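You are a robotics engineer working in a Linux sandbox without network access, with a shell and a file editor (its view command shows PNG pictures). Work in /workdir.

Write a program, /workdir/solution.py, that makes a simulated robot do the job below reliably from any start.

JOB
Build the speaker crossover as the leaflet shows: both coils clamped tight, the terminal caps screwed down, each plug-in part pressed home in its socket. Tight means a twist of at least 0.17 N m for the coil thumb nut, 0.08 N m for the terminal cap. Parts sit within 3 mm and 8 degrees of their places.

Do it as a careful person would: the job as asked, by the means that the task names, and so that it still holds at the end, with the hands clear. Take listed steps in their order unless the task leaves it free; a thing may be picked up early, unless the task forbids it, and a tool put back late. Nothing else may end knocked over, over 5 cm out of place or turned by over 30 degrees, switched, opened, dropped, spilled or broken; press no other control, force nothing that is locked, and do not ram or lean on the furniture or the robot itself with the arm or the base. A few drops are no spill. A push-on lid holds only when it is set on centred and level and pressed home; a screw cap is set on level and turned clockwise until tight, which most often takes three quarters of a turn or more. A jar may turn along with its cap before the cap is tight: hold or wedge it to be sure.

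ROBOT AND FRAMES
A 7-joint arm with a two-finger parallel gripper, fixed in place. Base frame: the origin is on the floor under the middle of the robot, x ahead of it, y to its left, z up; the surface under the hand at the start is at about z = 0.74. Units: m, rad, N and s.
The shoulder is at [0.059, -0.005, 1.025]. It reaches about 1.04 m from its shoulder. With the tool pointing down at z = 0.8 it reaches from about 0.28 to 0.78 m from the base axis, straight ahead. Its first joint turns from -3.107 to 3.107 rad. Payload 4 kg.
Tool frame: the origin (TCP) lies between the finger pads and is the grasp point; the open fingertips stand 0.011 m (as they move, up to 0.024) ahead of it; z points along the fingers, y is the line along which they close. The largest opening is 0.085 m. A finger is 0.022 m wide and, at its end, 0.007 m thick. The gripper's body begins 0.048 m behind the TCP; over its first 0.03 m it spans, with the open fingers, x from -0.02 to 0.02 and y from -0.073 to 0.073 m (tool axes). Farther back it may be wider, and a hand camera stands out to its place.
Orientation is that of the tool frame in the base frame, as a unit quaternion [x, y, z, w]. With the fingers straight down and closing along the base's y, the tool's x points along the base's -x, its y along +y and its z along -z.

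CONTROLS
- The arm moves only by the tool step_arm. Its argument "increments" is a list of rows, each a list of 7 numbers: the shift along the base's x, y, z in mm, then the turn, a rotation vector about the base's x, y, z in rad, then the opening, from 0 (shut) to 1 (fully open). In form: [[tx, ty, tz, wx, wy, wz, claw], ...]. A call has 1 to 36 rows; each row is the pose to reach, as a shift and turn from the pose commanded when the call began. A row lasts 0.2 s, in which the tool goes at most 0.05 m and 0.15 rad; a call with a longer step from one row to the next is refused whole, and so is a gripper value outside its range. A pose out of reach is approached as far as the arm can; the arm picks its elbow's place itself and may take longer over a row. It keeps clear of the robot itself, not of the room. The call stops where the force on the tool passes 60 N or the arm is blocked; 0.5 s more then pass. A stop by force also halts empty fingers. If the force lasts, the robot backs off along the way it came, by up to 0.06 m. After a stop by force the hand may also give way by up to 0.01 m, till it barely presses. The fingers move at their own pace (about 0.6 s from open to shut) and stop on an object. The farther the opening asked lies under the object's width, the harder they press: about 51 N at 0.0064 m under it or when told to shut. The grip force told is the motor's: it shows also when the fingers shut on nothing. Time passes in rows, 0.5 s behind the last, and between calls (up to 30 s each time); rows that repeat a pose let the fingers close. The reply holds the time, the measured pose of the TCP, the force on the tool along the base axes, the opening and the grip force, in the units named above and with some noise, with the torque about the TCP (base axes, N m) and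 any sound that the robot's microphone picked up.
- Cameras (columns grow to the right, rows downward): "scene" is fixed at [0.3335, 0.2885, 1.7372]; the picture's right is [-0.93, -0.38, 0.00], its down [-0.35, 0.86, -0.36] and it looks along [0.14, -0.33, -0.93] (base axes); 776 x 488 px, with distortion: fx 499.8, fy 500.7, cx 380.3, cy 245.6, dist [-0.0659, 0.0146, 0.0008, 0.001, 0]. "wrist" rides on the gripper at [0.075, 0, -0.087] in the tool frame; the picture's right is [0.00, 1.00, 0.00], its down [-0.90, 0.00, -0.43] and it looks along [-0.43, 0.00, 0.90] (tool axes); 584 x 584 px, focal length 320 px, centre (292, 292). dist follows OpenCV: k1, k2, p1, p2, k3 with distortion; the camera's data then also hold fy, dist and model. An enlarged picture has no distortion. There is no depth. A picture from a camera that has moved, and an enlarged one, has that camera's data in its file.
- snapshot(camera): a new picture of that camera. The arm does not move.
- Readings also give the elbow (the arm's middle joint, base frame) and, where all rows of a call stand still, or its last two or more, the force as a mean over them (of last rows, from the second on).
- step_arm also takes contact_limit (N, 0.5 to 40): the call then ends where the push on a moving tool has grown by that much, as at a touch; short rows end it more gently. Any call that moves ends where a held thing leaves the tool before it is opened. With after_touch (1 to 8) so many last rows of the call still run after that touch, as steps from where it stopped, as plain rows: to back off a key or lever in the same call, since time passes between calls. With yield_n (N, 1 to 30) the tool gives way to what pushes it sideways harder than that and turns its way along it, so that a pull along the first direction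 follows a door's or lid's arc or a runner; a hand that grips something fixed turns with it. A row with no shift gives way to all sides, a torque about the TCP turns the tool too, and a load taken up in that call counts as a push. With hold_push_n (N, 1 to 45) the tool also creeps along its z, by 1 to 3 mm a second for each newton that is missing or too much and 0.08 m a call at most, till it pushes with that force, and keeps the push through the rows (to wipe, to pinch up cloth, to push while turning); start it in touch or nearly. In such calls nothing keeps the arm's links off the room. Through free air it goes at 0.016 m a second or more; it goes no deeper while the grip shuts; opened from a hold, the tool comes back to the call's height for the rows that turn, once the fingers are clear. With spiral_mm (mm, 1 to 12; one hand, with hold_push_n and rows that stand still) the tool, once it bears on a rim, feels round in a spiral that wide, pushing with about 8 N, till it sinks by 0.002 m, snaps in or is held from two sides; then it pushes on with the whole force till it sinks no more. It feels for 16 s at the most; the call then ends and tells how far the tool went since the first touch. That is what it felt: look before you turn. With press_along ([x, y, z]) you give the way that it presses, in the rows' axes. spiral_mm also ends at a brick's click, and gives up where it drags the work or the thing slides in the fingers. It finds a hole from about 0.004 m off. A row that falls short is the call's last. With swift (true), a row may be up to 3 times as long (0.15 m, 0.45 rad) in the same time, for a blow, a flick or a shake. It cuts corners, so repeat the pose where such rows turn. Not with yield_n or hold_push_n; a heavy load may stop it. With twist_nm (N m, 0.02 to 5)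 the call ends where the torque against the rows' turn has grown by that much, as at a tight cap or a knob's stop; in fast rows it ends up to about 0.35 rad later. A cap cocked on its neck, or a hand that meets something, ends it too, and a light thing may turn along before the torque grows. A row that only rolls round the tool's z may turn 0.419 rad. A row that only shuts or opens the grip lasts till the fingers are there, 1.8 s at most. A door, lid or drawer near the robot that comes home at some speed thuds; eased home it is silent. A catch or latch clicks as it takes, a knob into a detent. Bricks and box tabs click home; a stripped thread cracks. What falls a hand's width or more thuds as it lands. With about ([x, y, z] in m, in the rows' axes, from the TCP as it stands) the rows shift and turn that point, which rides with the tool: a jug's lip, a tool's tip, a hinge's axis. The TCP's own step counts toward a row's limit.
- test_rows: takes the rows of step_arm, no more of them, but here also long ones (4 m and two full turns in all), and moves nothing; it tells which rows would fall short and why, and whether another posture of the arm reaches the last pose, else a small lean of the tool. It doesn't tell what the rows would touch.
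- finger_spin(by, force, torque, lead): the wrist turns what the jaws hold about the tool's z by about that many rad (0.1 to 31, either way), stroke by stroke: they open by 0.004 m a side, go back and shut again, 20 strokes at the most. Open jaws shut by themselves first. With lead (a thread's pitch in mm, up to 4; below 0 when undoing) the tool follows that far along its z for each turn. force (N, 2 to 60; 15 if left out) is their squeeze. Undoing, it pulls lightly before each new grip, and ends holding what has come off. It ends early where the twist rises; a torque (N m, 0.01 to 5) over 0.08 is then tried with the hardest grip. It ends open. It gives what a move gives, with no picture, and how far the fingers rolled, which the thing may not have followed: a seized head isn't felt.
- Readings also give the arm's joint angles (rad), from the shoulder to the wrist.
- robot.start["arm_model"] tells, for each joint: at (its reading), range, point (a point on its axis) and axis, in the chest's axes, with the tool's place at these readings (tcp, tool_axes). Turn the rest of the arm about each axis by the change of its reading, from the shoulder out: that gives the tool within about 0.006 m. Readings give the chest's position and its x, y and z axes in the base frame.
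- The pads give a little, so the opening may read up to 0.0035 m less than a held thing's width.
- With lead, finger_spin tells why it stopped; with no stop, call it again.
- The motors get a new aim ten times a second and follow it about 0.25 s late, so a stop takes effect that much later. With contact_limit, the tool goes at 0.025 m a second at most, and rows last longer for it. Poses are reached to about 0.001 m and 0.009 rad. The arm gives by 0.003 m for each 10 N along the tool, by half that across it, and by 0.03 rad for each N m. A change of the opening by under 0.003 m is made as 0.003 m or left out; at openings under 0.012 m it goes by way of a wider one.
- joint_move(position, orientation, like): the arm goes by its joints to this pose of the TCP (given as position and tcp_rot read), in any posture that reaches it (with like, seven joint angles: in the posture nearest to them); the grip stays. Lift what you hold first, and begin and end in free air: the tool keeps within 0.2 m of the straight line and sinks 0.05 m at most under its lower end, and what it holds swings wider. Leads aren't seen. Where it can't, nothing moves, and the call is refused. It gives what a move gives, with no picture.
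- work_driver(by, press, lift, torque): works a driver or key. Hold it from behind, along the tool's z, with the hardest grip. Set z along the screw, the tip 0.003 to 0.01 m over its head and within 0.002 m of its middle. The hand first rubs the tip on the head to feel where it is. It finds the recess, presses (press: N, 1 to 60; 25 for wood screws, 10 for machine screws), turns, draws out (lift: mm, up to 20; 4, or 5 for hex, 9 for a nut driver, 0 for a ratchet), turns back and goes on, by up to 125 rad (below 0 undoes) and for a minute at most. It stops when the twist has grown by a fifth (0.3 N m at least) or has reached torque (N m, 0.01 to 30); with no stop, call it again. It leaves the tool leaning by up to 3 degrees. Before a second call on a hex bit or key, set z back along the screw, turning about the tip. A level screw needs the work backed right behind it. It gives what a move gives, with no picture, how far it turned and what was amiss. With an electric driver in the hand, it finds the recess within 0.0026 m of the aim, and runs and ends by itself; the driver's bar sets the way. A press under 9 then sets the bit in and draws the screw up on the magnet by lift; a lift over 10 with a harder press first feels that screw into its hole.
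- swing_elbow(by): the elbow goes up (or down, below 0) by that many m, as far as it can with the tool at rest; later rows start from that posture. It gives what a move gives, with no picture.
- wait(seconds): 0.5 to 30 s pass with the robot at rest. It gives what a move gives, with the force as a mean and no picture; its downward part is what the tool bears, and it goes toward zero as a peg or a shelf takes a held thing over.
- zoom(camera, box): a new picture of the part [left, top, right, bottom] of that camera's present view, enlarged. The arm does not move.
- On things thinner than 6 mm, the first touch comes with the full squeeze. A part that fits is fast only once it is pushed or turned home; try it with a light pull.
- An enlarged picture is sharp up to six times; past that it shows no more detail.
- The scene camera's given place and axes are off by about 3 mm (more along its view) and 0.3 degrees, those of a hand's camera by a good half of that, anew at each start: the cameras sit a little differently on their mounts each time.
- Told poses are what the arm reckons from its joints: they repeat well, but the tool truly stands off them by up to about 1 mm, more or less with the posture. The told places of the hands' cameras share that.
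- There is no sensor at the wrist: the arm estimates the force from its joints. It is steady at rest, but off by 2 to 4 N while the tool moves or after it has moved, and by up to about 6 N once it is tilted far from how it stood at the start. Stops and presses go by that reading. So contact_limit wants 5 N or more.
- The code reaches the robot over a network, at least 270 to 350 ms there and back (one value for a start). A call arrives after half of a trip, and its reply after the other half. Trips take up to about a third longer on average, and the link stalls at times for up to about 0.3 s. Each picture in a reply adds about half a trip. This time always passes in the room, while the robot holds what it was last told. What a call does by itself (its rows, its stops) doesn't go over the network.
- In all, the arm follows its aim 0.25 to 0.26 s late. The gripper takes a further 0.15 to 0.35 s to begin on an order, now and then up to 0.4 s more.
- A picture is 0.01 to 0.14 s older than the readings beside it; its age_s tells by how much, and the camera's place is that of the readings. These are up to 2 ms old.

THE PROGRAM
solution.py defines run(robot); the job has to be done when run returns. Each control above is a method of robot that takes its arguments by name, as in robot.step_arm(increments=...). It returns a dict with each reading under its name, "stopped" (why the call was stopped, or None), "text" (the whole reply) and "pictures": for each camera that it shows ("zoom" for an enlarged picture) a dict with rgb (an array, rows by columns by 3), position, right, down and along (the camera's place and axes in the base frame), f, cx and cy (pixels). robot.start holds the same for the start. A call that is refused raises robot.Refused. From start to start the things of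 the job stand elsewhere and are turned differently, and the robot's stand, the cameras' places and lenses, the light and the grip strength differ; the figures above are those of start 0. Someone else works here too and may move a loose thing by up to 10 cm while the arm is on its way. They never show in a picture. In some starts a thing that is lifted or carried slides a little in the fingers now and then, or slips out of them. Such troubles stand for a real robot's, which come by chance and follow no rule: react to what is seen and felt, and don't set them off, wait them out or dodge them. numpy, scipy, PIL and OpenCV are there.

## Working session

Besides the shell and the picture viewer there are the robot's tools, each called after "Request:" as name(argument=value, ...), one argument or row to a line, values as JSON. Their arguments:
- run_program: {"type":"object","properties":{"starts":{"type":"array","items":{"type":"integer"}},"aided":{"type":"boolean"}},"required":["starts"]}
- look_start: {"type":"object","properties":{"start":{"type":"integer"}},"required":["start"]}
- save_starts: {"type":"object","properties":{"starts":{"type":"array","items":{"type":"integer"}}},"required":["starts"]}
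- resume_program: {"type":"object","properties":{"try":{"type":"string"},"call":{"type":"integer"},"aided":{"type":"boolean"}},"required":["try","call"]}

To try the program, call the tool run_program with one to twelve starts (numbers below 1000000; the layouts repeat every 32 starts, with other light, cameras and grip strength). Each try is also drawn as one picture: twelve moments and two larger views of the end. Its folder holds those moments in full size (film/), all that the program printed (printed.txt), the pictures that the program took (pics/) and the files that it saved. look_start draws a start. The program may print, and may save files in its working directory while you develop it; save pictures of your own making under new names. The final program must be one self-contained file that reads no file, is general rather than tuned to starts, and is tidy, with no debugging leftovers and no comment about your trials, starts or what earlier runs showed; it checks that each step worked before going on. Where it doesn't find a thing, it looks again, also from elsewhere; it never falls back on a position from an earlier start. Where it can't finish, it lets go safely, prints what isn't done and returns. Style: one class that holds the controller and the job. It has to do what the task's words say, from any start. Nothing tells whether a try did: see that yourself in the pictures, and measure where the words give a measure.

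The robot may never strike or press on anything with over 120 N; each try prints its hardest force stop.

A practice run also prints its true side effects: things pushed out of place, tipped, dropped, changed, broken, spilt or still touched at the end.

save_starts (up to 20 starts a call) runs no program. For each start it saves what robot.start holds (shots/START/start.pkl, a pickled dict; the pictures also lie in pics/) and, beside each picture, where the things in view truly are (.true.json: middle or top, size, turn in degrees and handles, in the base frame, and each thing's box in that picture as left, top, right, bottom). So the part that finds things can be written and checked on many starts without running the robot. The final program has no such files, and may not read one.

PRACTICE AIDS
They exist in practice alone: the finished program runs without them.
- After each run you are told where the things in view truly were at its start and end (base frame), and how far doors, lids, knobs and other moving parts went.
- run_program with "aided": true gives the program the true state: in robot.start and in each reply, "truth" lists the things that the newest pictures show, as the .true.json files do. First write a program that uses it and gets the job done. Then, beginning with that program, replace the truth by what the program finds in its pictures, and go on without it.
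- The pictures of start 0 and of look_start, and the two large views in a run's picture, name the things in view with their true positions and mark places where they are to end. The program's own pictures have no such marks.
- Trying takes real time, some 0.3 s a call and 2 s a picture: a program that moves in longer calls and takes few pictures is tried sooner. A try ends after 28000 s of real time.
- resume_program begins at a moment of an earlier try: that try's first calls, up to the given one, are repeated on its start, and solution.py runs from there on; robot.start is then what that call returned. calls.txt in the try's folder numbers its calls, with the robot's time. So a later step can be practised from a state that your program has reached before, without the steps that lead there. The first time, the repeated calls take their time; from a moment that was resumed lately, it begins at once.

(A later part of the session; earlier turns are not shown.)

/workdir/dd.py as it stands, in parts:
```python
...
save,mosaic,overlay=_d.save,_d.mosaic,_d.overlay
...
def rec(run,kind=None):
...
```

```bash
cd /workdir; cat src/e_job.py dev_wrap.py dd.py
```

```text
    # ------------------------------------------------------------ finding the parts

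    def survey(self):
        """Looks the whole table over for the parts that are not yet mounted, each time from other places."""
        aside = np.array([(0, 0), (45, 35), (-45, -25), (40, -35), (-40, 40)][self.surveys % 5])
        self.surveys += 1
        views = []
        for row, y in enumerate((-180, -20, 140)):
            for x in (-300, -100, 100, 300)[::(-1) ** row]:
                with suppress(Trouble):
                    views.append(self.view_of(self.look((*((x, y) + aside), 10), 140, (0, -20, 310))))
        if len(views) < 6:
            raise Trouble('the table cannot be looked over')
        if self.white is None:
            self.white = find_white(views)
            score, edge = find_leaflet(views, self.white)
            if score > 0.4:
                self.leaflet = Solid(edge @ turn('x', -33) @ shift(0, 47, 150), (215, 50, 153), 0)
        taken = fixtures() + [body_of(spec, seat_of(spec), 3) for spec in self.mounted]

        def trust(spec, point):
            if distance(self.leaflet, point) < 0 or point[2] > 25 and min(distance(solid, point) for solid in taken) < 3:
                return 0
            doubts = sum(colour == spec.colour and np.linalg.norm(point - other) < 15 for colour, other in self.doubted)
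            return 0.5 ** (doubts + (abs(point[0]) > 390))

        self.loose = find_parts(views, [spec for spec in KIT if spec not in self.mounted], self.white, trust)

    def inspect(self, spec):
        """Looks closely at a loose part from two sides, from its ends if it lies, and gives its pose."""
        middle, axis = self.loose[spec][:3, 3], self.loose[spec][:3, 2]
        side = carry(turn('z', bearing(axis) if abs(axis[2]) < 0.8 else 0), (60, 0, 0))
        views = [self.view_of(self.look(middle, 0.6 * max(spec.size) + 18, sign * side + (0, -15, 165))) for sign in (1, -1)]
        part = fit_loose(spec, middle, views, self.white)
        if min(judge(spec, part, [view], self.white) for view in views) < 0.2:
            self.doubted.append((spec.colour, middle))
            del self.loose[spec]
            raise Trouble('it is not where it was seen')
        self.loose[spec] = part
        return part

    # ------------------------------------------------------------ taking and setting down

    def choose_grip(self, spec, part, detour):
        """The best grip on a loose part: (tool pose, opening, width held, whether it can be mounted from it).
        Other grips serve to set the part down in a better way; `detour` is what that costs."""
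        solids, flat = self.solids(without=spec), laid_flat(spec, part) is not None
        options = []
        for holds in holds_of(spec):
            sample_hold = holds.tools[holds.costs.argmin()]
            tool = part @ sample_hold
            if lean_of(tool) > MOST_LEAN or abs(tool[2, 1]) > 0.6:
                continue
            cost = self.effort(tool) + 2 * abs(tool[2, 1])
            rest_cost, down = best_rest(spec, sample_hold)
            options.append((cost + rest_cost + detour, holds, resting(spec, down), False))
            if flat and holds.width == spec.size[0] and holds.pitch in ((-30, -35, -40) if spec.pitch else (0,)):
                seats = seats_of(spec)[::1 if spec.pitch else 3]
                options += [(cost + self.effort(seat @ sample_hold), holds, seat, True) for seat in seats]

        def tightness(tools, widths, around, least):
            gaps = np.min([clearance(tools, width, around) for width in widths], 0)
            return np.where(gaps < least, np.inf, 0.5 * ramp(-gaps, -3.5, -1) + 3 * np.maximum(1 - gaps, 0))

        best_cost, best = 50, None
        for cost, holds, end, direct in sorted(options, key=lambda option: option[0]):
            if cost > best_cost:
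                break
            around = solids if direct else [block((-900, 900, -900, 900), MAT_TOP - 4)]
            costs = cost + holds.costs + tightness(end @ holds.tools, (holds.width, holds.width + RELEASE), around, 1)
            hopeful = np.flatnonzero(costs < best_cost)
            for play, extra in ((14, 0), (6, 0.4)) if len(hopeful) else ():
                tools = part @ holds.tools[hopeful]
                totals = costs[hopeful] + extra + tightness(tools, (holds.width, holds.width + play), solids, -0.7 * (not direct) + direct)
                if totals.min() < best_cost:
                    best_cost, best = totals.min(), (tools[totals.argmin()], holds.width + play, holds.width, direct)
        if best_cost > detour + 4.5:
            for tool, width, cost in pinches_of(spec, part):
                cost += detour + 3.5 + self.effort(tool)
                if cost < best_cost and (cost := cost + tightness([tool], (width, width + 6), solids, -0.7)[0]) < best_cost:
                    best_cost, best = cost, (tool, width + 6, width, False)
        if best is None:
            raise Trouble('the fingers cannot get at it')
        return best

    def pick(self, spec, detour):
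        """Takes the part up; tells whether it can be mounted as it is held."""
        part = self.inspect(spec)
        tool, self.width, width, direct = self.choose_grip(spec, part, detour)
        self.travel(backed_off(tool, 32), then=[tool])
        self.feel_way(tool)
        if np.linalg.norm((self.hand - tool)[:3, 3]) > 2.5:
            self.barred.append(tool)
            raise Trouble('the fingers met something')
        hand = self.hand
        self.set_fingers(width - SQUEEZE)
        if not -3 < self.reading['width'] * 1000 - width < 2.5:
            self.barred.append(tool)
            self.set_fingers(width + 12)
            raise Trouble('the fingers missed it')
        self.held = inv(hand) @ part
        self.held[1, 3] = 0
        del self.loose[spec]
        self.back_off(35)
        self.check_grip()
        return direct

    def is_holding(self):
        return self.held is not None and self.reading['width'] * 1000 > self.width + 2

    def check_grip(self):
        if not self.is_holding():
            raise Trouble('it slipped out of the fingers')

    def look_at_held(self, spec):
        """Sees how the part sits in the fingers now."""
        self.check_grip()
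        expected = self.hand @ self.held
        view = self.view_of(self.take_picture(expected[:3, 3], 0.6 * max(spec.size) + 16))
        self.held = inv(self.hand) @ fit_held(spec, expected, self.hand, view, self.white)

    def release(self, play):
        self.set_fingers(self.reading['width'] * 1000 + play)
        self.held = None

    def set_down(self, spec):
        """Lays the held part on a free spot of the mat, turned so that it is easy to take for mounting."""
        rest = resting(spec, best_rest(spec, inv(self.held))[1])
        solids = self.solids()
        spots = np.mgrid[-290:291:36, -180:81:26, 0:1].reshape(3, -1).T
        room = np.min([distance(solid, spots + (0, 0, MAT_TOP + 5)) for solid in solids[2:]], 0) - max(spec.size) / 2
        parts, costs = [], []
        for spot, gap in zip(spots[room > 18], room[room > 18]):
            for part in shift(*spot) @ spins('z', range(0, 360, 30)) @ rest:
                cost = np.linalg.norm(spot[:2] - self.hand[:2, 3]) / 600 + ramp(-gap, -45, -18)
                if abs(part[2, 2]) < 0.5:
                    again = tool_pose(part[:3, 3] + (0, 0, 14), bearing(part[:3, 2]), np.cross((0, 0, 0.96), part[:3, 2]))
                    cost += min(self.effort(again), 9) + 5 * (clearance([again], 45, solids[2:])[0] < 8)
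                parts.append(part)
                costs.append(cost)
        tools = [part @ inv(self.held) for part in parts]
        index = self.easiest([shift(z=8) @ tool for tool in tools], self.width + 20, 0, costs=costs)
        self.travel(shift(z=25) @ tools[index], then=[tools[index]])
        self.check_grip()
        self.feel_way(shift(z=-3) @ tools[index], 7)
        self.release(12)
        self.loose[spec] = parts[index]
        self.back_off(35)

    # ------------------------------------------------------------ mounting

    def mount(self, spec):
        """Threads the held part onto its stud or post, or its pins into their socket, and keeps hold of it."""
        place = spec.place[:2]
        entry = PIN_LENGTH if spec.pitch else (STUD_TOPS | POST_TOPS)[place] - spec.place[2]
        width, seats = self.width + SQUEEZE + RELEASE, seats_of(spec)
        seat = seats[self.easiest(seats @ inv(self.held), width, 0.5, without=spec)]

        def aim(height):
            return shift(z=height) @ seat @ inv(self.held)

        def height_left():
            return (self.hand @ self.held - seat)[2, 3]

        self.travel(aim(entry + 14), then=[aim(0)])
        for _ in range(3):
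            self.look_at_held(spec)
            if clearance([aim(0)], width, self.solids())[0] < -0.5 or lean_of(aim(0)) > (50 if spec.pitch else 6):
                raise Trouble('it has slid in the fingers')
            for height in (7, 4.5, 2.5):
                self.move(aim(entry + height), stride=8)
            self.feel_way(aim(-1.5), 8)
            self.check_grip()
            if spec.pitch or height_left() > entry - 2.5:
                self.follow([self.hand] * 5, hold_push_n=25 if spec.pitch else 10, spiral_mm=4, press_along=[0, 0, -1])
                self.feel_way(shift(z=-2) @ self.hand, 6)
                self.check_grip()
            if height_left() < (2.5 if spec.kind in ('coil', 'disc') else entry - 2.2):
                self.mounted.append(spec)
                return
            self.move(shift(z=entry + 12 - height_left()) @ self.hand, stride=8)
        raise Trouble('it does not go on')

    def feel_top(self, spec):
        """Touches the part in its place with the shut fingers; tells how far it stands higher than it should."""
        beside = 16 if spec.place[:2] in STUD_TOPS else 0
        top = np.add(spec.place, (0, 0, spec.size[2] + finger_tip(0)))
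        tools = [tool_pose(top, yaw) @ shift(x=beside) for yaw in range(0, 360, 30)]
        tool = tools[self.easiest([shift(z=2) @ tool for tool in tools], 0, 1)]
        self.width = 0.0
        self.travel(shift(z=18) @ tool, then=[tool])
        self.feel_way(shift(z=-5) @ tool, 7)
        return (self.hand - tool)[2, 3]

    def screw_down(self, spec):
        """Turns the nut or cap between the fingers until it is tight; tells whether it got so."""
        self.held = None
        for _ in range(6):
            self.reading = self.robot.finger_spin(by=20, force=20, torque=TORQUES[spec.kind], lead=1)
            self.width = self.reading['width'] * 1000
            if 'torque asked for' in (self.reading['stopped'] or ''):
                return True
        return False

    def fasten(self, spec):
        """Screws or presses the mounted part home, and feels that it sits at its height."""
        done = spec.kind not in TORQUES
        if self.held is not None:
            if done:
                self.release(RELEASE)
            else:
                done = self.screw_down(spec)
            self.back_off(45)
        for force in (40, 45, None):
            proud = self.feel_top(spec)
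            if done and -3 < proud < 1.2:
                self.back_off(20)
                return
            if not -3 < proud < (6.5 if spec.pitch else 12) or force is None:
                break
            if spec.pitch:
                self.follow([self.hand] * 10, hold_push_n=force)
            self.back_off(25)
            if spec.kind in TORQUES:
                self.width = spec.size[0] + 10.0
                height = spec.size[2] + proud - 8.5 + finger_tip(spec.size[0])
                tool = placed(self.hand, np.add(spec.place, (0, 0, height)))
                self.move(shift(z=20) @ tool, stride=8)
                self.feel_way(tool)
                done = self.screw_down(spec)
                self.back_off(25)
        if proud < -3 or spec.pitch and proud > 6.5:
            self.mounted.remove(spec)
        raise Trouble(f'it stands {proud:.1f} mm off its height')

    # ------------------------------------------------------------ the job

    def bring(self, spec):
        """Fetches the part and mounts it; one that lies awkwardly is first set down in a better way."""
        if spec not in self.loose:
            self.survey()
        if spec not in self.loose:
            raise Trouble('it was not found')
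        for detour in (4, 8, 12, 12):
            if self.pick(spec, detour):
                return self.mount(spec)
            self.set_down(spec)
        raise Trouble('it cannot be turned the right way')

    def free_hand(self, spec):
        """After trouble: gets the hand clear and empty."""
        self.back_off(max(100 - self.hand[2, 3], 5))
        if self.is_holding():
            self.look_at_held(spec)
            self.set_down(spec)
        self.held = None

    def install(self, spec):
        for attempt in range(10):
            try:
                if attempt:
                    self.free_hand(spec)
                if spec not in self.mounted:
                    self.bring(spec)
                self.fasten(spec)
                return True
            except Trouble as trouble:
                print(f'{spec.name}: {trouble}')
        return False

    def build(self):
        left = list(KIT)
        try:
            self.locate_board()
            self.calibrate()
            while left and self.install(left[0]):
                left.pop(0)
            if left:
                self.free_hand(left[0])
        except (Trouble, self.robot.Refused) as trouble:
            print(trouble)
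        self.width = 85.0
        self.back_off(max(200 - self.hand[2, 3], 5))
        print('Not done: ' + ', '.join(spec.name for spec in left) if left else 'The crossover is built.')


def run(robot):
    Crossover(robot).build()


# ================= DEV ONLY
import pickle, time as _time
ONLY = None
#ONLY#
_log = open('log.txt', 'w'); _data = []; _job = [None]
def log(*a):
    j = _job[0]; print(f"{j.reading['time']:6.1f}" if j else '', *a, file=_log); _log.flush()
def _f(v, n=1): return '[' + ' '.join(f'{x:.{n}f}' for x in np.ravel(v)) + ']'
def _T(T): return f'{_f(T[:3,3])} z{_f(T[:3,2],2)} x{_f(T[:3,0],2)}'
def _pack(v): return (cv2.imencode('.jpg', v.rgb, [cv2.IMWRITE_JPEG_QUALITY, 97])[1], v.matrix, v.eye)
def _truth(j, r, spec, near):
    best = min(((np.linalg.norm(carry(inv(j.frame), np.array(t['centre']) * 1000) - near), i, t) for i, t in enumerate(r.get('truth', [])) if 'size' in t and max(t['size']) < .06), default=None)
    return None if best is None else dict(best[2], P=carry(inv(j.frame), np.array(best[2]['centre']) * 1000))
class _Proxy:
    def __init__(s, robot): s.r = robot; s.start = robot.start; s.Refused = robot.Refused; s.n = 0; s.last = {}
    def __getattr__(s, name):
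        def call(**k):
            s.n += 1
            try: r = getattr(s.r, name)(**k)
            except s.Refused as e:
                log('   REFUSED', name, str(e)[:200]); raise
            j = _job[0]
            if name in ('zoom', 'snapshot'): s.last = r
            elif name == 'test_rows':
                if 'would fall short' in r: log('   short', r['text'][:160].replace('\n', ' '))
            else:
                j.reading = r; o = {a: b for a, b in k.items() if a not in ('increments', 'position', 'orientation', 'like')}
                if o or r['stopped'] or r.get('heard') or name != 'step_arm' or len(k.get('increments', [])) == 1:
                    extra = {a: b for a, b in r.items() if not a.startswith(('joints allow', 'stopped in')) and a not in ('time', 'position', 'tcp_rot', 'wrist_force', 'wrist_torque', 'width', 'gripper_force', 'joint angles', 'elbow', 'chest position', 'chest axes', 'stopped', 'text', 'pictures', 'truth', 'mean force')}
                    log(f'   #{s.n}', name[:6], *o.values(), _f(j.hand[:3, 3]), 'F' + _f(r['wrist_force'], 0), f"w{r['width']*1000:.1f} g{r['gripper_force']:.0f}", (r['stopped'] or '').replace('the force on the tool changed by as much as was asked', 'TOUCH').replace('stopped in ', '').split('; the commanded')[0][:130], extra or '')
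            return r
        return call
def _wrap(name, after=None):
    f = getattr(Crossover, name)
    def g(self, *a, **k):
        log(f'#{self.robot.n}', name, a[0].name if a and isinstance(a[0], Spec) else '') if after is None else None
        r = f(self, *a, **k)
        if after: after(self, r, *a)
        return r
    setattr(Crossover, name, g)
for _n in ('survey', 'install', 'mount', 'set_down', 'free_hand', 'unwind'): _wrap(_n)
_wrap('choose_grip', lambda j, r, spec, part, detour: log('  grip', _T(r[0]), f'lean{lean_of(r[0]):.0f} open{r[1]-r[2]} direct={r[3]} strain{arm_strain(r[0], j.shoulder):.1f}'))
_wrap('feel_top', lambda j, r, spec: log(f'  proud {r:.2f}'))
_fw = Crossover.feel_way
def _feel(self, goal, force=10):
    a = (self.hand - goal)[:3, 3]; r = _fw(self, goal, force); log('      off before', _f(a), 'after', _f((self.hand - goal)[:3, 3])); return r
Crossover.feel_way = _feel
_fl, _fh, _fp = fit_loose, fit_held, find_parts
_insurvey = [0]
def find_parts(views, wanted, white, trust):
    _insurvey[0] = 1; r = _fp(views, wanted, white, trust); _insurvey[0] = 0
    log('  found', ' '.join(str(KIT.index(s)) + _f(p[:2, 3], 0) for s, p in r.items()), 'missing', [s.name for s in wanted if s not in r])
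    _data.append(dict(kind='survey', views=[_pack(v) for v in views], white=white, parts={s.name: p for s, p in r.items()}, n=_job[0].robot.n))
    return r
def fit_loose(spec, middle, views, white):
    T = _fl(spec, middle, views, white)
    if not _insurvey[0]:
        j = _job[0]; c = carry(T, (0, 0, -4 * bool(spec.pitch))); t = _truth(j, j.robot.last, spec, c)
        log('  seen', _T(T), _f([judge(spec, T, [v], white) for v in views], 2), 'flat' if laid_flat(spec, T) is not None else '', f"err{_f(c - t['P'])} tilt{t['tilt']}" if t else '')
        _data.append(dict(kind='loose', spec=spec.name, views=[_pack(v) for v in views], white=white, T=T, middle=middle, truth=t, n=j.robot.n))
    return T
def fit_held(spec, expected, hand, view, white):
    T = _fh(spec, expected, hand, view, white); j = _job[0]; c = carry(T, (0, 0, -4 * bool(spec.pitch))); t = _truth(j, j.robot.last, spec, c)
    log('  held d', _f((T - expected)[:3, 3]), 'rot', _f(np.degrees(rotvec_of(T @ inv(expected)))), f'sc{judge(spec, T, [view], white):.2f}/{judge(spec, expected, [view], white):.2f}', f"err{_f(c - t['P'])} tilt{t['tilt']}/{np.degrees(np.arccos(min(1,T[2,2]))):.0f}" if t else '')
    _data.append(dict(kind='held', spec=spec.name, views=[_pack(view)], white=white, T=T, expected=expected, hand=hand, truth=t, n=j.robot.n))
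    return T
_print = print
def print(*a, **k):
    if 'file' not in k: log('!!', *a)
    _print(*a, **k)
def run(robot):
    job = _job[0] = Crossover(_Proxy(robot))
    if ONLY is not None:
        inst = job.install
        job.install = lambda spec: inst(spec) if KIT.index(spec) in ONLY else True
    try: job.build()
    finally:
        pickle.dump(dict(data=_data, frame=job.frame, err=job.camera_error), open('data.pkl', 'wb'))
"""offline access to a dev run's data.pkl"""
import sys,glob,pickle,time,re
import numpy as np,cv2
exec(''.join(open(f'/workdir/src/{f}.py').read() for f in ('a_base','b_vision','c_plan','d_arm','e_job')))
import devdata as _d
save,mosaic,overlay=_d.save,_d.mosaic,_d.overlay
np.set_printoptions(precision=1,suppress=True,linewidth=200)
SPEC={s.name:s for s in KIT}
def rec(run,kind=None):
    d=pickle.load(open(f'/workdir/runs/{run}/data.pkl','rb'))['data']
    out=[]
    for r in d:
        if kind in (None,r['kind']):
            r['views']=[View(cv2.imdecode(v[0],1),v[1],v[2]) for v in r['views']];r['run']=run
            if 'spec' in r: r['spec']=SPEC[r['spec']]
            out.append(r)
    return out
```

```bash
cd /workdir; wc -l runs/020_*/log.txt; cat runs/020_start0/printed.txt; sed -n 1,140p runs/020_start0/log.txt | cut -c1-200
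```

```text
   421 runs/020_start0/log.txt
   437 runs/020_start11/log.txt
   407 runs/020_start15/log.txt
   857 runs/020_start3/log.txt
   364 runs/020_start7/log.txt
   858 runs/020_start9/log.txt
  3344 total
small coil: the arm was stopped on its way
small coil: the arm was stopped on its way
small coil's thumb nut: it stands -4.9 mm off its height
small coil's thumb nut: it stands -5.3 mm off its height
small coil's thumb nut: it stands -4.3 mm off its height
small coil's thumb nut: it stands -5.1 mm off its height
small coil's thumb nut: it stands -4.7 mm off its height
small coil's thumb nut: it stands -5.2 mm off its height
small coil's thumb nut: it stands -4.9 mm off its height
small coil's thumb nut: it cannot be turned the right way
small coil's thumb nut: it cannot be turned the right way
small coil's thumb nut: it cannot be turned the right way
Not done: small coil's thumb nut, red terminal cap, black terminal cap, white resistor, grey resistor, relay, fuse, film capacitor, midrange capacitor, bass capacitor
  19.0 #12 install large coil
  19.0 #12 survey 
  64.1   found 0[-263 45] 1[-155 126] 2[-330 -28] 3[-103 -206] 4[-264 -159] 5[-146 -154] 6[126 -144] 7[-221 -42] 8[378 -118] 9[189 -215] 10[298 -181] 11[325 -23] 12[172 70] 13[197 135] 14[63 160] miss
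 103.7   seen [-262.9 45.4 22.1] z[-0.00 -0.00 1.00] x[-0.75 -0.66 -0.00] [0.46 0.50] flat err[0.6 0.5 0.6] tilt0
 103.7   grip [-262.9 45.4 33.2] z[0.00 0.00 -1.00] x[-0.56 -0.83 -0.00] lean0 open14 direct=True strain0.0
 112.5    #57 step_a 10 [-261.4 45.6 32.5] F[2 -0 2] w66.0 g0  
 112.5       off before [-0.7 0.2 31.5] after [1.5 0.2 -0.7]
 114.6    #58 step_a [-261.7 45.1 33.3] F[1 -1 1] w52.4 g50  
 116.1 #59 mount large coil
 119.0   held d [-0.6 -0.8 0.2] rot [-0.4 0.2 -3.1] sc0.50/0.18 err[-0.9 -0.7 2.3] tilt0/0
 121.3    #63 step_a [-79.4 33.9 95.0] F[1 -1 -1] w52.4 g49  
 122.4    #64 step_a [-78.7 33.3 91.9] F[2 -2 -1] w52.4 g50  
 123.5    #65 step_a [-78.6 33.2 91.1] F[1 -2 -1] w52.4 g50  
 126.9    #66 step_a 8 [-79.6 33.8 45.4] F[-0 1 3] w52.4 g49  
 126.9       off before [0.1 -0.4 48.5] after [-0.8 0.2 2.8]
 129.2    #67 step_a [-79.3 33.5 45.4] F[1 0 -1] w56.4 g0  
 135.3    #71 step_a 7 [-87.8 17.8 70.6] F[2 -1 1] w0.0 g41 row 6: TOUCH 
 135.3       off before [0.1 -0.1 22.6] after [0.2 -0.4 4.2]
 135.3   proud -0.79
 136.5 #72 install small coil
 143.6   seen [-154.9 125.9 17.3] z[-0.03 0.37 0.93] x[-0.97 0.19 -0.11] [0.51 0.50]  err[0.8 -0.6 0.7] tilt19
 143.6   grip [-155.2 126.8 36.7] z[0.01 0.05 -1.00] x[-0.05 1.00 0.05] lean3 open14 direct=False strain0.0
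 153.7    #81 step_a 10 [-155.4 126.6 36.2] F[2 -0 0] w52.0 g0  
 153.7       off before [0.1 0.5 32.4] after [-0.1 -0.2 -0.5]
 156.0    #82 step_a [-155.2 126.7 37.2] F[1 0 2] w38.0 g44  
 157.4 #83 set_down small coil
 163.1    #86 step_a 7 [-215.9 73.8 39.5] F[0 -2 1] w38.0 g45 row 8: TOUCH 
 163.1       off before [-0.7 -0.2 28.8] after [0.4 -0.1 4.6]
 164.6    #87 step_a [-215.9 73.7 39.4] F[0 -2 0] w50.0 g0  
 172.5   seen [-217.1 81.0 20.1] z[-0.00 -0.00 1.00] x[0.82 0.57 0.00] [0.35 0.46] flat err[0.8 0.5 0.6] tilt0
 172.5   grip [-217.1 81.0 36.5] z[0.00 0.00 -1.00] x[-0.08 1.00 0.00] lean0 open14 direct=True strain0.0
 180.5    #97 step_a 10 [-217.5 81.4 36.3] F[1 -0 0] w52.0 g0  
 180.5       off before [0.2 -0.2 32.0] after [-0.4 0.4 -0.2]
 182.7    #98 step_a [-217.7 81.5 36.5] F[2 0 0] w38.4 g50  
 184.1 #99 mount small coil
 186.7    #101 step_a [-11.0 33.4 133.1] F[1 0 1] w31.2 g0 row 8: the held thing left the tool 
 186.7 !! small coil: the arm was stopped on its way
 186.7 #101 free_hand small coil
 187.8    #102 step_a [-10.8 33.5 137.6] F[2 -1 -0] w31.2 g0  
 187.8 #102 survey 
 230.6   found 1[-96 181] 2[-103 -206] 3[-330 -28] 4[-264 -160] 5[-146 -154] 6[126 -144] 7[-221 -42] 8[378 -118] 9[189 -215] 10[298 -181] 11[325 -23] 12[172 70] 13[197 135] 14[63 159] missing []
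 264.9   seen [-96.0 180.2 11.2] z[-0.00 0.00 1.00] x[-0.97 -0.23 -0.00] [0.41 0.40] flat err[-0.6 -0.1 0.6] tilt0
 264.9   grip [-96.3 172.2 28.5] z[0.00 -0.00 -1.00] x[-0.03 -1.00 0.00] lean0 open14 direct=True strain0.4
 277.1    #147 step_a 10 [-97.3 172.4 28.5] F[1 -1 0] w51.6 g0  
 277.1       off before [0.9 0.7 31.9] after [-1.0 0.2 0.0]
 278.5    #148 step_a [-97.2 172.3 28.7] F[1 -1 0] w37.6 g40  
 280.0 #149 mount small coil
 281.8    #151 step_a [-78.8 140.8 135.5] F[2 1 -0] w32.0 g0 row 3: the held thing left the tool 
 281.8 !! small coil: the arm was stopped on its way
 281.8 #151 free_hand small coil
 282.9    #152 step_a [-78.9 141.4 140.9] F[2 1 0] w32.0 g0  
 282.9 #152 survey 
 328.3   found 1[-99 165] 2[-330 -28] 3[-103 -206] 4[-264 -160] 5[-146 -154] 6[126 -144] 7[-221 -42] 8[378 -118] 9[189 -215] 10[298 -181] 11[325 -23] 12[172 70] 13[197 135] 14[63 160] missing []
 360.0   seen [-99.9 164.6 11.2] z[-0.00 0.00 1.00] x[0.96 -0.28 0.00] [0.47 0.42] flat err[-0.5 0.0 0.6] tilt0
 360.0   grip [-99.4 162.7 29.5] z[0.00 -0.00 -1.00] x[-0.23 0.97 -0.00] lean0 open14 direct=True strain0.3
 367.5    #197 step_a 10 [-99.2 162.6 29.9] F[2 -0 2] w52.4 g0  
 367.5       off before [-0.5 0.4 30.7] after [0.2 -0.1 0.4]
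 369.7    #198 step_a [-99.2 162.7 30.0] F[2 -1 2] w38.4 g40  
 371.2 #199 mount small coil
 373.8   held d [-0.1 1.2 1.4] rot [0.8 0.2 2.4] sc0.54/0.40 err[0.2 1.6 1.9] tilt0/1
 377.1    #204 step_a [-8.0 28.8 93.8] F[1 0 -1] w38.0 g39  
 378.2    #205 step_a [-8.2 28.4 91.4] F[1 1 -0] w38.0 g39  
 381.6    #206 step_a 8 [-8.3 29.6 51.1] F[3 -1 2] w38.0 g39 row 11: TOUCH 
 381.6       off before [-0.1 -0.5 43.5] after [-0.1 0.7 3.2]
 383.1    #207 step_a [-8.1 28.8 51.1] F[2 -1 3] w42.0 g0  
 388.9    #211 step_a 7 [-8.6 48.4 66.5] F[1 -1 0] w0.0 g41 row 6: TOUCH 
 388.9       off before [0.2 -0.3 23.0] after [-0.6 0.4 4.1]
 388.9   proud -0.89
 390.2 #212 install large coil's disc
 397.0   seen [-330.3 -27.9 13.2] z[0.00 -0.00 1.00] x[-0.68 0.73 0.00] [0.83 0.77] flat err[-0.2 -0.0 0.6] tilt0
 397.0   grip [-330.3 -27.9 34.3] z[-0.00 0.00 -1.00] x[0.04 1.00 0.00] lean0 open14 direct=True strain0.0
 405.1    #221 step_a 10 [-329.9 -27.8 33.7] F[3 0 2] w44.0 g0  
 405.1       off before [-0.5 0.2 32.4] after [0.4 0.1 -0.7]
 406.6    #222 step_a [-330.0 -27.7 34.1] F[2 0 2] w30.0 g37  
 408.8 #223 mount large coil's disc
 412.6   held d [0.2 -0.5 0.1] rot [-0.0 -0.1 1.3] sc0.20/0.13 err[0.2 -0.2 0.6] tilt0/1
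 414.5    #227 step_a [-79.0 32.2 96.3] F[1 0 1] w30.0 g37  
 416.3    #228 step_a [-79.9 33.3 94.9] F[2 1 0] w30.0 g37  
 417.4    #229 step_a [-79.7 31.6 91.9] F[2 1 1] w30.0 g37  
 419.5    #230 step_a 8 [-80.0 33.1 72.0] F[1 -1 5] w30.0 g37  
 419.5       off before [0.3 -1.0 21.9] after [-0.0 0.5 2.0]
 421.4    #231 step_a [-80.0 33.1 71.9] F[2 -1 0] w34.4 g0  
 427.9    #235 step_a 7 [-72.1 45.5 78.5] F[2 0 1] w0.0 g41 row 6: TOUCH 
 427.9       off before [-0.4 0.5 22.6] after [-0.1 -0.4 4.1]
 427.9   proud -0.89
 429.3 #236 install small coil's disc
 437.1   seen [-103.3 -205.8 13.2] z[-0.00 0.00 1.00] x[-0.95 0.33 -0.00] [0.82 0.80] flat err[0.3 -0.3 0.6] tilt0
 437.1   grip [-103.3 -205.8 34.3] z[0.00 -0.00 -1.00] x[0.07 1.00 -0.00] lean0 open14 direct=True strain0.0
 444.7    #245 step_a 10 [-103.8 -205.4 34.8] F[1 1 0] w43.6 g0  
 444.7       off before [0.7 0.1 31.7] after [-0.5 0.4 0.4]
 446.2    #246 step_a [-103.8 -205.5 34.7] F[1 1 1] w29.6 g40  
 447.7 #247 mount small coil's disc
 450.7   held d [0.1 -0.8 0.1] rot [-0.1 0.1 2.2] sc0.30/0.10 err[-0.0 -0.1 0.5] tilt0/0
 452.6    #251 step_a [-8.4 32.6 92.9] F[2 1 1] w29.6 g40  
 453.7    #252 step_a [-7.6 33.4 92.3] F[2 1 0] w29.6 g39  
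 454.7    #253 step_a [-8.5 33.0 88.6] F[1 1 0] w29.6 g39  
 456.8    #254 step_a 8 [-8.0 33.2 68.6] F[2 1 4] w29.6 g40  
 456.8       off before [-0.5 -0.1 21.5] after [-0.0 0.0 1.5]
 458.3    #255 step_a [-8.1 32.5 66.9] F[3 0 1] w33.6 g0  
 464.8    #259 step_a 7 [0.5 45.7 74.7] F[3 -0 0] w0.0 g41 row 6: TOUCH 
 464.8       off before [-0.3 0.4 22.6] after [0.5 -0.2 4.3]
 464.8   proud -0.69
 466.1 #260 install large coil's thumb nut
 472.7   seen [-264.3 -159.9 15.2] z[0.00 -0.00 1.00] x[-0.19 -0.98 -0.00] [0.61 0.62] flat err[0.0 0.2 0.6] tilt0
 472.7   grip [-264.3 -159.9 36.9] z[-0.00 0.00 -1.00] x[0.44 0.90 0.00] lean0 open14 direct=True strain0.0
 479.6    #269 step_a 10 [-264.4 -159.9 36.9] F[2 -2 -1] w36.4 g0  
 479.6       off before [0.2 0.5 31.1] after [-0.1 -0.0 -0.0]
 481.1    #270 step_a [-264.5 -159.7 37.3] F[2 -2 -1] w21.6 g40  
 482.6 #271 mount large coil's thumb nut
 486.4   held d [0.1 -0.4 -0.9] rot [-0.1 0.1 1.5] sc0.54/0.41 err[0.2 -0.5 0.3] tilt0/0
 488.4    #275 step_a [-79.9 32.0 100.8] F[1 1 2] w21.6 g39  
 489.4    #276 step_a [-80.2 32.2 98.0] F[0 1 2] w21.6 g39  
 490.5    #277 step_a [-80.2 32.4 96.0] F[0 0 2] w21.6 g40  
 492.3    #278 step_a 8 [-80.7 32.2 89.4] F[0 1 2] w21.6 g39 row 4: TOUCH 
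 492.3       off before [-0.0 0.0 13.9] after [-0.5 -0.1 7.3]
 553.1    #279 finger 20 20 0.25 1 [-80.7 32.5 87.2] F[0 2 -1] w32.4 g0  {'fingers rolled': 14.835, 'strokes': 6}
 624.2    #280 finger 20 20 0.25 1 [-80.8 32.5 85.0] F[1 -1 1] w32.4 g0  {'fingers rolled': 15.708, 'strokes': 6}
 675.9    #281 finger 20 20 0.25 1 [-80.8 32.9 83.7] F[0 0 -1] w32.4 g0 the twist at the wrist rose to the torque asked for {'fingers rolled': 7.313, 'strokes': 5}
 682.7    #285 step_a 7 [-72.1 45.7 90.4] F[1 1 1] w0.0 g41 row 6: TOUCH 
 682.7       off before [-0.2 0.2 22.8] after [-0.1 -0.1 4.0]
 682.7   proud -0.99
 684.8 #286 install small coil's thumb nut
 691.9   seen [-146.1 -153.9 15.2] z[0.00 -0.00 1.00] x[-0.95 -0.31 0.00] [0.60 0.60] flat err[-0.1 -0.1 0.6] tilt0
 691.9   grip [-146.1 -153.9 36.9] z[-0.00 0.00 -1.00] x[-0.06 1.00 0.00] lean0 open14 direct=True strain0.0
 699.0    #295 step_a 10 [-146.1 -155.0 36.2] F[2 -1 1] w36.0 g0  
 699.0       off before [0.3 1.0 32.6] after [0.0 -1.0 -0.7]
 700.5    #296 step_a [-146.2 -154.8 36.6] F[1 -1 1] w21.6 g40  
 702.0 #297 mount small coil's thumb nut
 705.2   held d [-1.5 -3.7 -5.1] rot [-0.7 -0.1 -1.0] sc0.67/0.43 err[-0.5 -3.4 -3.5] tilt0/1
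 707.1    #301 step_a [-7.7 34.4 99.9] F[-0 2 -2] w21.6 g40  
 708.1    #302 step_a [-6.6 34.8 97.5] F[-0 1 -2] w21.6 g40  
 709.2    #303 step_a [-7.2 34.0 96.4] F[1 0 -1] w21.6 g40  
 711.1    #304 step_a 8 [-6.8 35.0 88.3] F[1 0 -1] w21.6 g40 row 4: TOUCH 
 711.1       off before [-0.4 -0.4 14.7] after [-0.0 0.5 6.6]
 732.7    #305 finger 20 20 0.25 1 [-6.6 35.1 85.8] F[0 -0 -1] w0.0 g41 the grip shut on nothing {'fingers rolled': 3.142, 'strokes': 2}
 735.1    #306 finger 20 20 0.25 1 [-6.6 35.1 85.8] F[0 -1 -1] w0.0 g41 the jaws are shut, and hold nothing {'fingers rolled': 0.0, 'strokes': 0}
 737.5    #307 finger 20 20 0.25 1 [-6.6 35.1 85.8] F[0 -1 -1] w0.0 g41 the jaws are shut, and hold nothing {'fingers rolled': 0.0, 'strokes': 0}
 739.8    #308 finger 20 20 0.25 1 [-6.6 35.1 85.8] F[0 -0 -1] w0.0 g40 the jaws are shut, and hold nothing {'fingers rolled': 0.0, 'strokes': 0}
 742.2    #309 finger 20 20 0.25 1 [-6.6 35.1 85.8] F[1 -0 -1] w0.0 g41 the jaws are shut, and hold nothing {'fingers rolled': 0.0, 'strokes': 0}
 744.6    #310 finger 20 20 0.25 1 [-6.6 35.1 85.8] F[1 -0 -1] w0.0 g40 the jaws are shut, and hold nothing {'fingers rolled': 0.0, 'strokes': 0}
```

```bash
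cd /workdir; grep -h "held d" runs/020_*/log.txt | wc -l; for r in runs/020_*; do echo $r; awk '/ mount | free_hand /{n=$0; sub(/.* (mount|free_hand) /,"",n)} /held d/{print substr(n,1,22), $0}' $r/log.txt | sed 's/  */ /g' | cut -c1-140; done
```

```text
78
runs/020_start0
large coil 119.0 held d [-0.6 -0.8 0.2] rot [-0.4 0.2 -3.1] sc0.50/0.18 err[-0.9 -0.7 2.3] tilt0/0
small coil 373.8 held d [-0.1 1.2 1.4] rot [0.8 0.2 2.4] sc0.54/0.40 err[0.2 1.6 1.9] tilt0/1
large coil's disc 412.6 held d [0.2 -0.5 0.1] rot [-0.0 -0.1 1.3] sc0.20/0.13 err[0.2 -0.2 0.6] tilt0/1
small coil's disc 450.7 held d [0.1 -0.8 0.1] rot [-0.1 0.1 2.2] sc0.30/0.10 err[-0.0 -0.1 0.5] tilt0/0
large coil's thumb nut 486.4 held d [0.1 -0.4 -0.9] rot [-0.1 0.1 1.5] sc0.54/0.41 err[0.2 -0.5 0.3] tilt0/0
small coil's thumb nut 705.2 held d [-1.5 -3.7 -5.1] rot [-0.7 -0.1 -1.0] sc0.67/0.43 err[-0.5 -3.4 -3.5] tilt0/1
small coil's thumb nut 834.4 held d [-1.2 -2.3 -4.5] rot [-0.5 0.3 -0.1] sc0.65/0.42 err[-1.1 -2.4 -2.8] tilt0/0
small coil's thumb nut 987.7 held d [0.3 -4.6 -4.0] rot [-1.0 -0.0 0.2] sc0.69/0.21 err[-0.3 -3.9 -3.9] tilt0/1
small coil's thumb nut 1116.0 held d [2.1 -3.0 -6.6] rot [0.8 0.5 0.7] sc0.61/0.32 err[2.0 -3.6 -6.3] tilt179/1
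small coil's thumb nut 1247.3 held d [1.7 -4.0 -8.6] rot [0.4 0.3 0.0] sc0.58/0.28 err[0.8 -2.9 -5.5] tilt180/0
small coil's thumb nut 1385.2 held d [-1.3 -3.4 -8.5] rot [0.0 -0.4 -5.3] sc0.57/0.22 err[-2.1 -3.3 -7.2] tilt180/0
small coil's thumb nut 1531.7 held d [0.6 -3.9 -6.1] rot [0.6 -0.2 -0.0] sc0.58/0.31 err[-0.3 -3.4 -5.9] tilt180/1
runs/020_start11
large coil 239.6 held d [-0.8 0.5 0.7] rot [-0.3 0.4 -2.7] sc0.47/0.29 err[0.4 0.9 1.5] tilt0/1
small coil 362.6 held d [-0.4 0.9 0.8] rot [0.5 0.1 1.4] sc0.50/0.32 err[0.7 0.7 2.0] tilt0/1
large coil's disc 428.6 held d [-1.1 0.0 -0.6] rot [-0.2 -0.1 -1.4] sc0.15/0.06 err[0.1 0.3 1.0] tilt0/0
small coil's disc 495.9 held d [-1.0 -0.1 0.2] rot [-0.2 0.3 0.2] sc0.07/0.02 err[0.7 -0.2 0.4] tilt1/0
large coil's thumb nut 531.6 held d [-2.0 -3.5 -5.4] rot [-0.8 0.5 0.2] sc0.64/0.48 err[-1.5 -3.9 -3.7] tilt0/1
large coil's thumb nut 767.6 held d [-0.9 -3.6 -4.3] rot [-0.7 -0.2 -0.5] sc0.61/0.34 err[0.6 -4.0 -2.9] tilt0/1
large coil's thumb nut 927.5 held d [-2.2 -3.6 -4.2] rot [-0.7 0.5 1.4] sc0.65/0.21 err[-0.4 -2.8 -3.1] tilt1/1
large coil's thumb nut 1282.3 held d [-0.5 -3.5 -4.9] rot [-0.7 0.1 0.8] sc0.61/0.40 err[0.1 -3.5 -3.2] tilt0/1
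small coil's thumb nut 1624.6 held d [0.3 -0.7 -0.5] rot [-0.3 -0.0 2.0] sc0.33/0.20 err[1.2 -0.9 0.1] tilt1/0
runs/020_start15
large coil 177.0 held d [0.8 0.3 0.0] rot [-0.2 0.0 1.7] sc0.56/0.25 err[0.3 0.1 1.2] tilt0/0
small coil 215.4 held d [0.1 1.4 0.8] rot [1.0 -0.2 -0.2] sc0.49/0.32 err[-0.0 1.2 2.2] tilt0/1
large coil's disc 253.8 held d [0.1 0.2 -0.4] rot [-0.6 0.2 2.0] sc0.31/0.20 err[-0.2 -0.0 -0.5] tilt0/1
small coil's disc 291.0 held d [-0.1 -0.2 -0.3] rot [-0.2 0.3 0.6] sc0.14/0.14 err[0.2 -0.4 0.6] tilt0/0
large coil's thumb nut 327.5 held d [-0.7 -3.6 -3.8] rot [-1.0 0.3 0.7] sc0.67/0.40 err[-1.2 -3.5 -3.9] tilt1/1
large coil's thumb nut 454.8 held d [-1.7 -2.3 -4.2] rot [-0.3 0.4 0.4] sc0.60/0.37 err[-2.1 -2.2 -3.5] tilt1/1
small coil's thumb nut 713.0 held d [-0.3 -0.4 -1.4] rot [-0.3 -0.2 -0.5] sc0.60/0.43 err[-0.8 -1.5 -0.7] tilt0/0
red terminal cap 928.5 held d [0.3 -0.0 -0.3] rot [-0.1 -0.0 0.3] sc0.48/0.42 err[0.3 0.1 0.1] tilt0/0
black terminal cap 1192.7 held d [-0.2 -0.5 0.1] rot [0.1 0.0 -0.8] sc0.12/0.10 err[-0.4 -0.1 -0.0] tilt0/0
white resistor 1345.5 held d [0.1 -0.0 -0.1] rot [-0.5 0.0 0.2] sc0.00/0.00 err[-0.5 -0.3 0.7] tilt0/1
white resistor 1485.7 held d [-0.3 -0.1 0.1] rot [-0.7 0.5 1.1] sc0.00/0.00 err[-0.3 -0.9 0.8] tilt0/1
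grey resistor 1550.9 held d [-0.0 0.1 0.5] rot [-0.6 0.6 -0.2] sc0.00/0.00 err[-0.3 -0.6 -0.1] tilt1/1
relay 1658.3 held d [-0.3 -1.7 -0.5] rot [-0.3 -0.4 -0.5] sc0.65/0.51 err[-0.4 -1.6 -0.2] tilt1/1
runs/020_start3
large coil 350.0 held d [-0.3 0.3 0.6] rot [-0.5 -0.3 -2.9] sc0.34/0.27 err[-0.4 0.4 0.2] tilt0/1
small coil 573.9 held d [-0.6 0.3 1.0] rot [-0.6 0.1 0.9] sc0.47/0.36 err[-0.8 0.9 1.5] tilt0/1
large coil's disc 611.9 held d [0.2 -0.4 -0.2] rot [0.1 0.3 -3.3] sc0.56/0.44 err[0.7 0.2 0.8] tilt0/0
small coil's disc 647.5 held d [-0.4 0.4 0.0] rot [-0.7 0.4 0.2] sc0.34/0.23 err[0.5 -0.8 -0.6] tilt0/1
large coil's thumb nut 683.0 held d [-2.2 -3.4 -4.1] rot [-0.6 -0.1 -1.0] sc0.59/0.34 err[-1.6 -2.5 -3.9] tilt0/0
large coil's thumb nut 804.7 held d [-2.6 -3.7 -5.0] rot [-0.8 0.1 0.1] sc0.60/0.39 err[-1.8 -3.5 -4.6] tilt0/1
large coil's thumb nut 954.4 held d [-1.2 -2.9 -5.9] rot [0.5 0.2 0.9] sc0.59/0.37 err[-0.5 -3.0 -5.9] tilt180/0
large coil's thumb nut 1317.8 held d [-0.1 0.5 -0.5] rot [-0.1 -0.1 -0.7] sc0.23/0.20 err[0.1 0.2 -0.4] tilt0/0
small coil's thumb nut 2091.4 held d [0.3 0.1 -0.4] rot [-0.0 -0.4 -0.8] sc0.11/0.10 err[0.3 -0.3 0.4] tilt0/0
red terminal cap 2297.5 held d [-0.1 0.2 0.2] rot [0.3 -0.0 -2.6] sc0.43/0.42 err[0.0 0.5 0.6] tilt0/0
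black terminal cap 2425.7 held d [-0.2 -0.3 -0.3] rot [0.1 -0.0 -1.4] sc0.48/0.46 err[0.5 -0.2 -0.1] tilt0/0
white resistor 2587.5 held d [-0.5 -0.4 0.5] rot [0.1 -0.5 1.1] sc0.09/0.06 err[-0.2 -0.3 0.8] tilt0/1
grey resistor 2668.6 held d [0.1 0.2 -0.2] rot [-0.2 0.2 -1.6] sc0.00/0.00 err[0.6 0.8 0.7] tilt1/0
relay 2745.9 held d [0.5 0.6 0.1] rot [-1.2 -0.7 -0.5] sc0.48/0.34 err[0.6 -0.0 -0.2] tilt0/1
fuse 2850.8 held d [0.4 0.4 -0.6] rot [-0.6 0.4 -0.2] sc0.32/0.07 err[-0.3 0.4 0.1] tilt0/0
runs/020_start7
large coil 115.0 held d [0.6 0.4 1.0] rot [-0.3 0.1 0.8] sc0.52/0.40 err[-0.0 0.6 1.5] tilt0/0
small coil 179.4 held d [-1.0 0.4 0.8] rot [-0.0 0.6 -0.6] sc0.47/0.28 err[-0.9 0.0 1.7] tilt0/1
large coil's disc 242.7 held d [-0.9 0.3 -0.7] rot [-0.2 0.1 1.0] sc0.17/0.06 err[-0.3 0.2 0.4] tilt0/0
small coil's disc 277.6 held d [0.0 -0.6 -0.1] rot [-0.3 -0.0 0.1] sc0.52/0.35 err[-0.5 -0.2 0.7] tilt0/0
large coil's thumb nut 366.8 held d [-3.4 -3.1 -5.0] rot [-0.6 0.4 0.9] sc0.65/0.43 err[-3.2 -3.9 -4.6] tilt0/1
large coil's thumb nut 499.4 held d [-0.2 -4.2 -6.2] rot [-0.9 0.2 -0.6] sc0.63/0.35 err[-0.4 -3.5 -3.5] tilt1/1
large coil's thumb nut 633.1 held d [0.7 -4.7 -4.7] rot [-0.8 -0.1 0.6] sc0.71/0.27 err[0.7 -3.5 -4.2] tilt1/1
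large coil's thumb nut 789.5 held d [-0.2 -3.5 -6.6] rot [0.4 0.1 1.6] sc0.60/0.38 err[-0.3 -3.0 -6.1] tilt179/1
large coil's thumb nut 919.2 held d [1.6 -2.8 -7.8] rot [0.4 0.1 -4.3] sc0.61/0.25 err[1.7 -3.3 -6.1] tilt180/0
runs/020_start9
large coil 370.8 held d [-0.5 1.4 -0.3] rot [0.8 0.5 -1.4] sc0.44/0.19 err[-0.7 0.6 1.2] tilt1/2
large coil 381.8 held d [0.0 0.6 1.2] rot [0.1 -0.1 1.0] sc0.47/0.33 err[-0.5 1.4 1.5] tilt0/0
small coil 462.9 held d [-0.7 0.5 0.8] rot [0.5 0.7 -0.2] sc0.51/0.38 err[-0.2 0.8 0.9] tilt1/1
large coil's disc 500.6 held d [0.0 -0.5 -0.6] rot [-0.3 -0.2 0.0] sc0.39/0.36 err[-0.1 -0.1 0.1] tilt1/0
small coil's disc 538.5 held d [0.2 -0.1 -0.4] rot [-0.2 0.2 -1.6] sc0.20/0.16 err[-0.3 0.4 -0.7] tilt0/0
large coil's thumb nut 579.0 held d [0.5 -1.2 -1.6] rot [-0.4 0.2 1.0] sc0.59/0.42 err[-0.2 -1.7 -1.7] tilt0/0
small coil's thumb nut 1575.2 held d [-0.0 -0.9 -1.4] rot [-0.3 -0.2 0.2] sc0.58/0.50 err[0.2 -0.9 -0.4] tilt0/0
red terminal cap 1792.3 held d [-0.0 -0.3 -0.2] rot [-0.1 -0.0 -0.3] sc0.48/0.47 err[0.4 0.1 -0.2] tilt0/0
black terminal cap 1920.1 held d [0.2 -0.2 -0.6] rot [0.1 0.0 1.2] sc0.45/0.39 err[0.4 -0.4 0.2] tilt0/0
white resistor 2061.2 held d [-0.1 0.3 -0.2] rot [0.5 -0.2 -0.8] sc0.00/0.00 err[0.2 0.2 0.1] tilt0/1
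grey resistor 2118.8 held d [-0.3 0.0 -0.3] rot [0.3 0.1 1.6] sc0.00/0.00 err[-0.2 0.6 0.4] tilt0/1
relay 2194.7 held d [-0.2 0.9 0.3] rot [-1.5 -1.3 -1.8] sc0.60/0.29 err[-0.4 1.0 0.4] tilt0/2
fuse 2293.5 held d [-0.1 -0.0 -0.7] rot [-1.0 -0.5 -1.0] sc0.60/0.30 err[-0.2 -0.3 -0.4] tilt0/1
fuse 2441.8 held d [0.4 -0.3 -0.7] rot [-1.7 0.3 -0.7] sc0.13/0.07 err[-0.1 0.3 0.2] tilt1/2
fuse 2595.2 held d [0.9 1.8 -0.6] rot [-0.9 -0.2 -1.2] sc0.60/0.34 err[0.8 0.4 -0.4] tilt1/1
fuse 2730.3 held d [0.2 0.9 -1.3] rot [-0.9 0.4 -0.7] sc0.08/0.03 err[-0.4 0.2 0.0] tilt0/1
fuse 2880.0 held d [-0.3 0.3 0.6] rot [-0.6 -0.3 -1.5] sc0.58/0.33 err[0.5 1.4 -0.7] tilt0/0
fuse 3029.2 held d [-0.1 5.2 -3.1] rot [-0.8 0.1 0.5] sc0.48/0.13 err[0.1 4.3 -1.1] tilt3/1
fuse 3157.1 held d [-0.7 6.7 -3.8] rot [-0.7 0.1 0.3] sc0.47/0.07 err[-0.4 5.1 -2.1] tilt3/0
fuse 3417.0 held d [0.1 0.8 0.2] rot [-0.9 -0.5 -1.4] sc0.53/0.37 err[-0.1 0.3 -0.7] tilt0/1
```

```bash
cd /workdir; cat /tmp/v1.py; cat devdata.py | head -80
```

```text
import sys;sys.path.insert(0,'/workdir')
from dd import *
R=sum((rec(r,'held') for r in sys.argv[1:]),[])
save([overlay(r['views'][0],r['spec'],r['T'],size=390,txt=f"{r['run']} #{r['n']}") for r in R][:12],4)
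import sys,glob,pickle,time,re
import numpy as np,cv2
def lib(*files):
    g={}
    exec(compile(''.join(open(f'/workdir/src/{f}.py').read() for f in files),'lib','exec'),g)
    return g
globals().update({k:v for k,v in lib(*[f for f in ('a_base','b_vision','c_plan') if glob.glob(f'/workdir/src/{f}.py')]).items() if not k.startswith('__')})
np.set_printoptions(precision=1,suppress=True,linewidth=200)
FILES={int(re.search(r'start(\d+)',f).group(1)):f for f in sorted(glob.glob('/workdir/runs/01[56]*/data.pkl'))}
def load(s):
    d=pickle.load(open(FILES[s],'rb'))
    def V(p):
        p=dict(p);p['rgb']=cv2.imdecode(p['rgb'],1);return make_view(p,inv(d['frame'])@camera_pose(p)@d['err'])
    d['survey']=[V(p) for p in d['survey']]
    d['close']=[(dict(t,P=carry(inv(d['frame']),np.array(t['centre'])*1000)),[V(p) for p in ps]) for t,ps in d['close']]
    return d
def save(ims,cols,f='/workdir/pics/a.png'):
    ims=list(ims);ims+=[0*ims[0]]*(-len(ims)%cols)
    cv2.imwrite(f,np.clip(np.vstack([np.hstack(ims[i:i+cols]) for i in range(0,len(ims),cols)]),0,255).astype('u1')[...,::-1])
def mosaic(views,xs,ys,z):
    x,y=np.meshgrid(xs,ys);best=np.full(x.shape,1e9);out=np.zeros((*x.shape,3),'f4')
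    for v in views:
        im=top_view(v,xs,ys,z);d=np.hypot(x-v.eye[0],y-v.eye[1])+1e9*(cv2.erode(im.sum(2),np.ones((3,3)))==0)
        m=d<best;out[m]=im[m];best[m]=d[m]
    return out
def white_of(d):
    return np.median(tones(mosaic(d['survey'],np.arange(-340,-130,4.),np.arange(-215,100,4.),9)).reshape(-1,3),0)
def spec_of(t,v,W):
    n=t['name'];P=t['P'].copy();P[2]=t['foot_top_z'][1]*1000-742
    g=np.linspace(-3,3,5);c=np.median(tones(sample(v.rgb,project(v,P+np.dstack([*np.meshgrid(g,g),np.zeros((5,5))])))).reshape(-1,3),0)-W
    k={'large copper coil':0,'small copper coil':1,'coil clamp disc':2,'coil thumb nut':4,'terminal cap':6 if c[0]>.3 else 7,'cement resistor':8 if c[2]>.1 else 9,'speaker relay':10,'speaker fuse':11,'film capacitor':12,'midrange capacitor':13,'bass capacitor':14}[n]
    return KIT[k]
def overlay(v,spec,T,size=174,txt=''):
    m=outline(spec);eye=carry(inv(T),v.eye);r=m.points-eye;a=np.cross(m.tangents,r);a/=np.linalg.norm(a,axis=1,keepdims=True)
    side=np.clip(m.sides+(a*m.normals).sum(1),-1,1);q=project(v,carry(T,m.points+a*(side*m.radii)[:,None]))
    c=project(v,T[:3,3]);sc=np.linalg.norm(v.matrix[0,:3]-v.matrix[2,:3]*(v.matrix[0,:3]@v.matrix[2,:3]))/np.linalg.norm(eye);z=size/((max(spec.size)*1.2+18)*sc)
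    M=np.array([[z,0,size/2-z*c[0]],[0,z,size/2-z*c[1]]]);im=cv2.warpAffine(v.rgb,M,(size,size)).copy()
    for p,s,n,rr,pin in zip(q@M[:,:2].T+M[:,2],side,m.normals,r,m.pins):
        if abs(s)>=1 or n@rr<0: cv2.circle(im,tuple((p*8).astype(int)),6 if size<300 else 10,(0,255,255) if pin else (255,0,255) if abs(s)>=1 else (255,255,0),-1,cv2.LINE_AA,3)
    cv2.putText(im,txt,(2,11),0,.38,(255,255,255),1,cv2.LINE_AA);return im
def errors(t,spec,T):
    c=carry(T,(0,0,-4 if spec.pitch else 0));tilt=np.degrees(np.arccos(T[2,2]))
    if spec.kind in('disc','nut') and tilt>90: tilt=180-tilt
    return c-t['P'],tilt-t['tilt']
```

```bash
cd /workdir; cat > /tmp/v2.py <<'E'
import sys;sys.path.insert(0,'/workdir')
from dd import *
R=[r for s in (0,15,3,9) for r in rec(f'020_start{s}','held') if r['spec'].kind=='nut']
R=[R[i] for i in (0,1,3,7,13,14)]
save(sum(([overlay(r['views'][0],r['spec'],r[k],size=360,txt=f"{r['run']} #{r['n']} {k}") for k in ('expected','T')] for r in R),[]),4)
E
OMP_NUM_THREADS=1 python /tmp/v2.py
```

```text
(no output)
```

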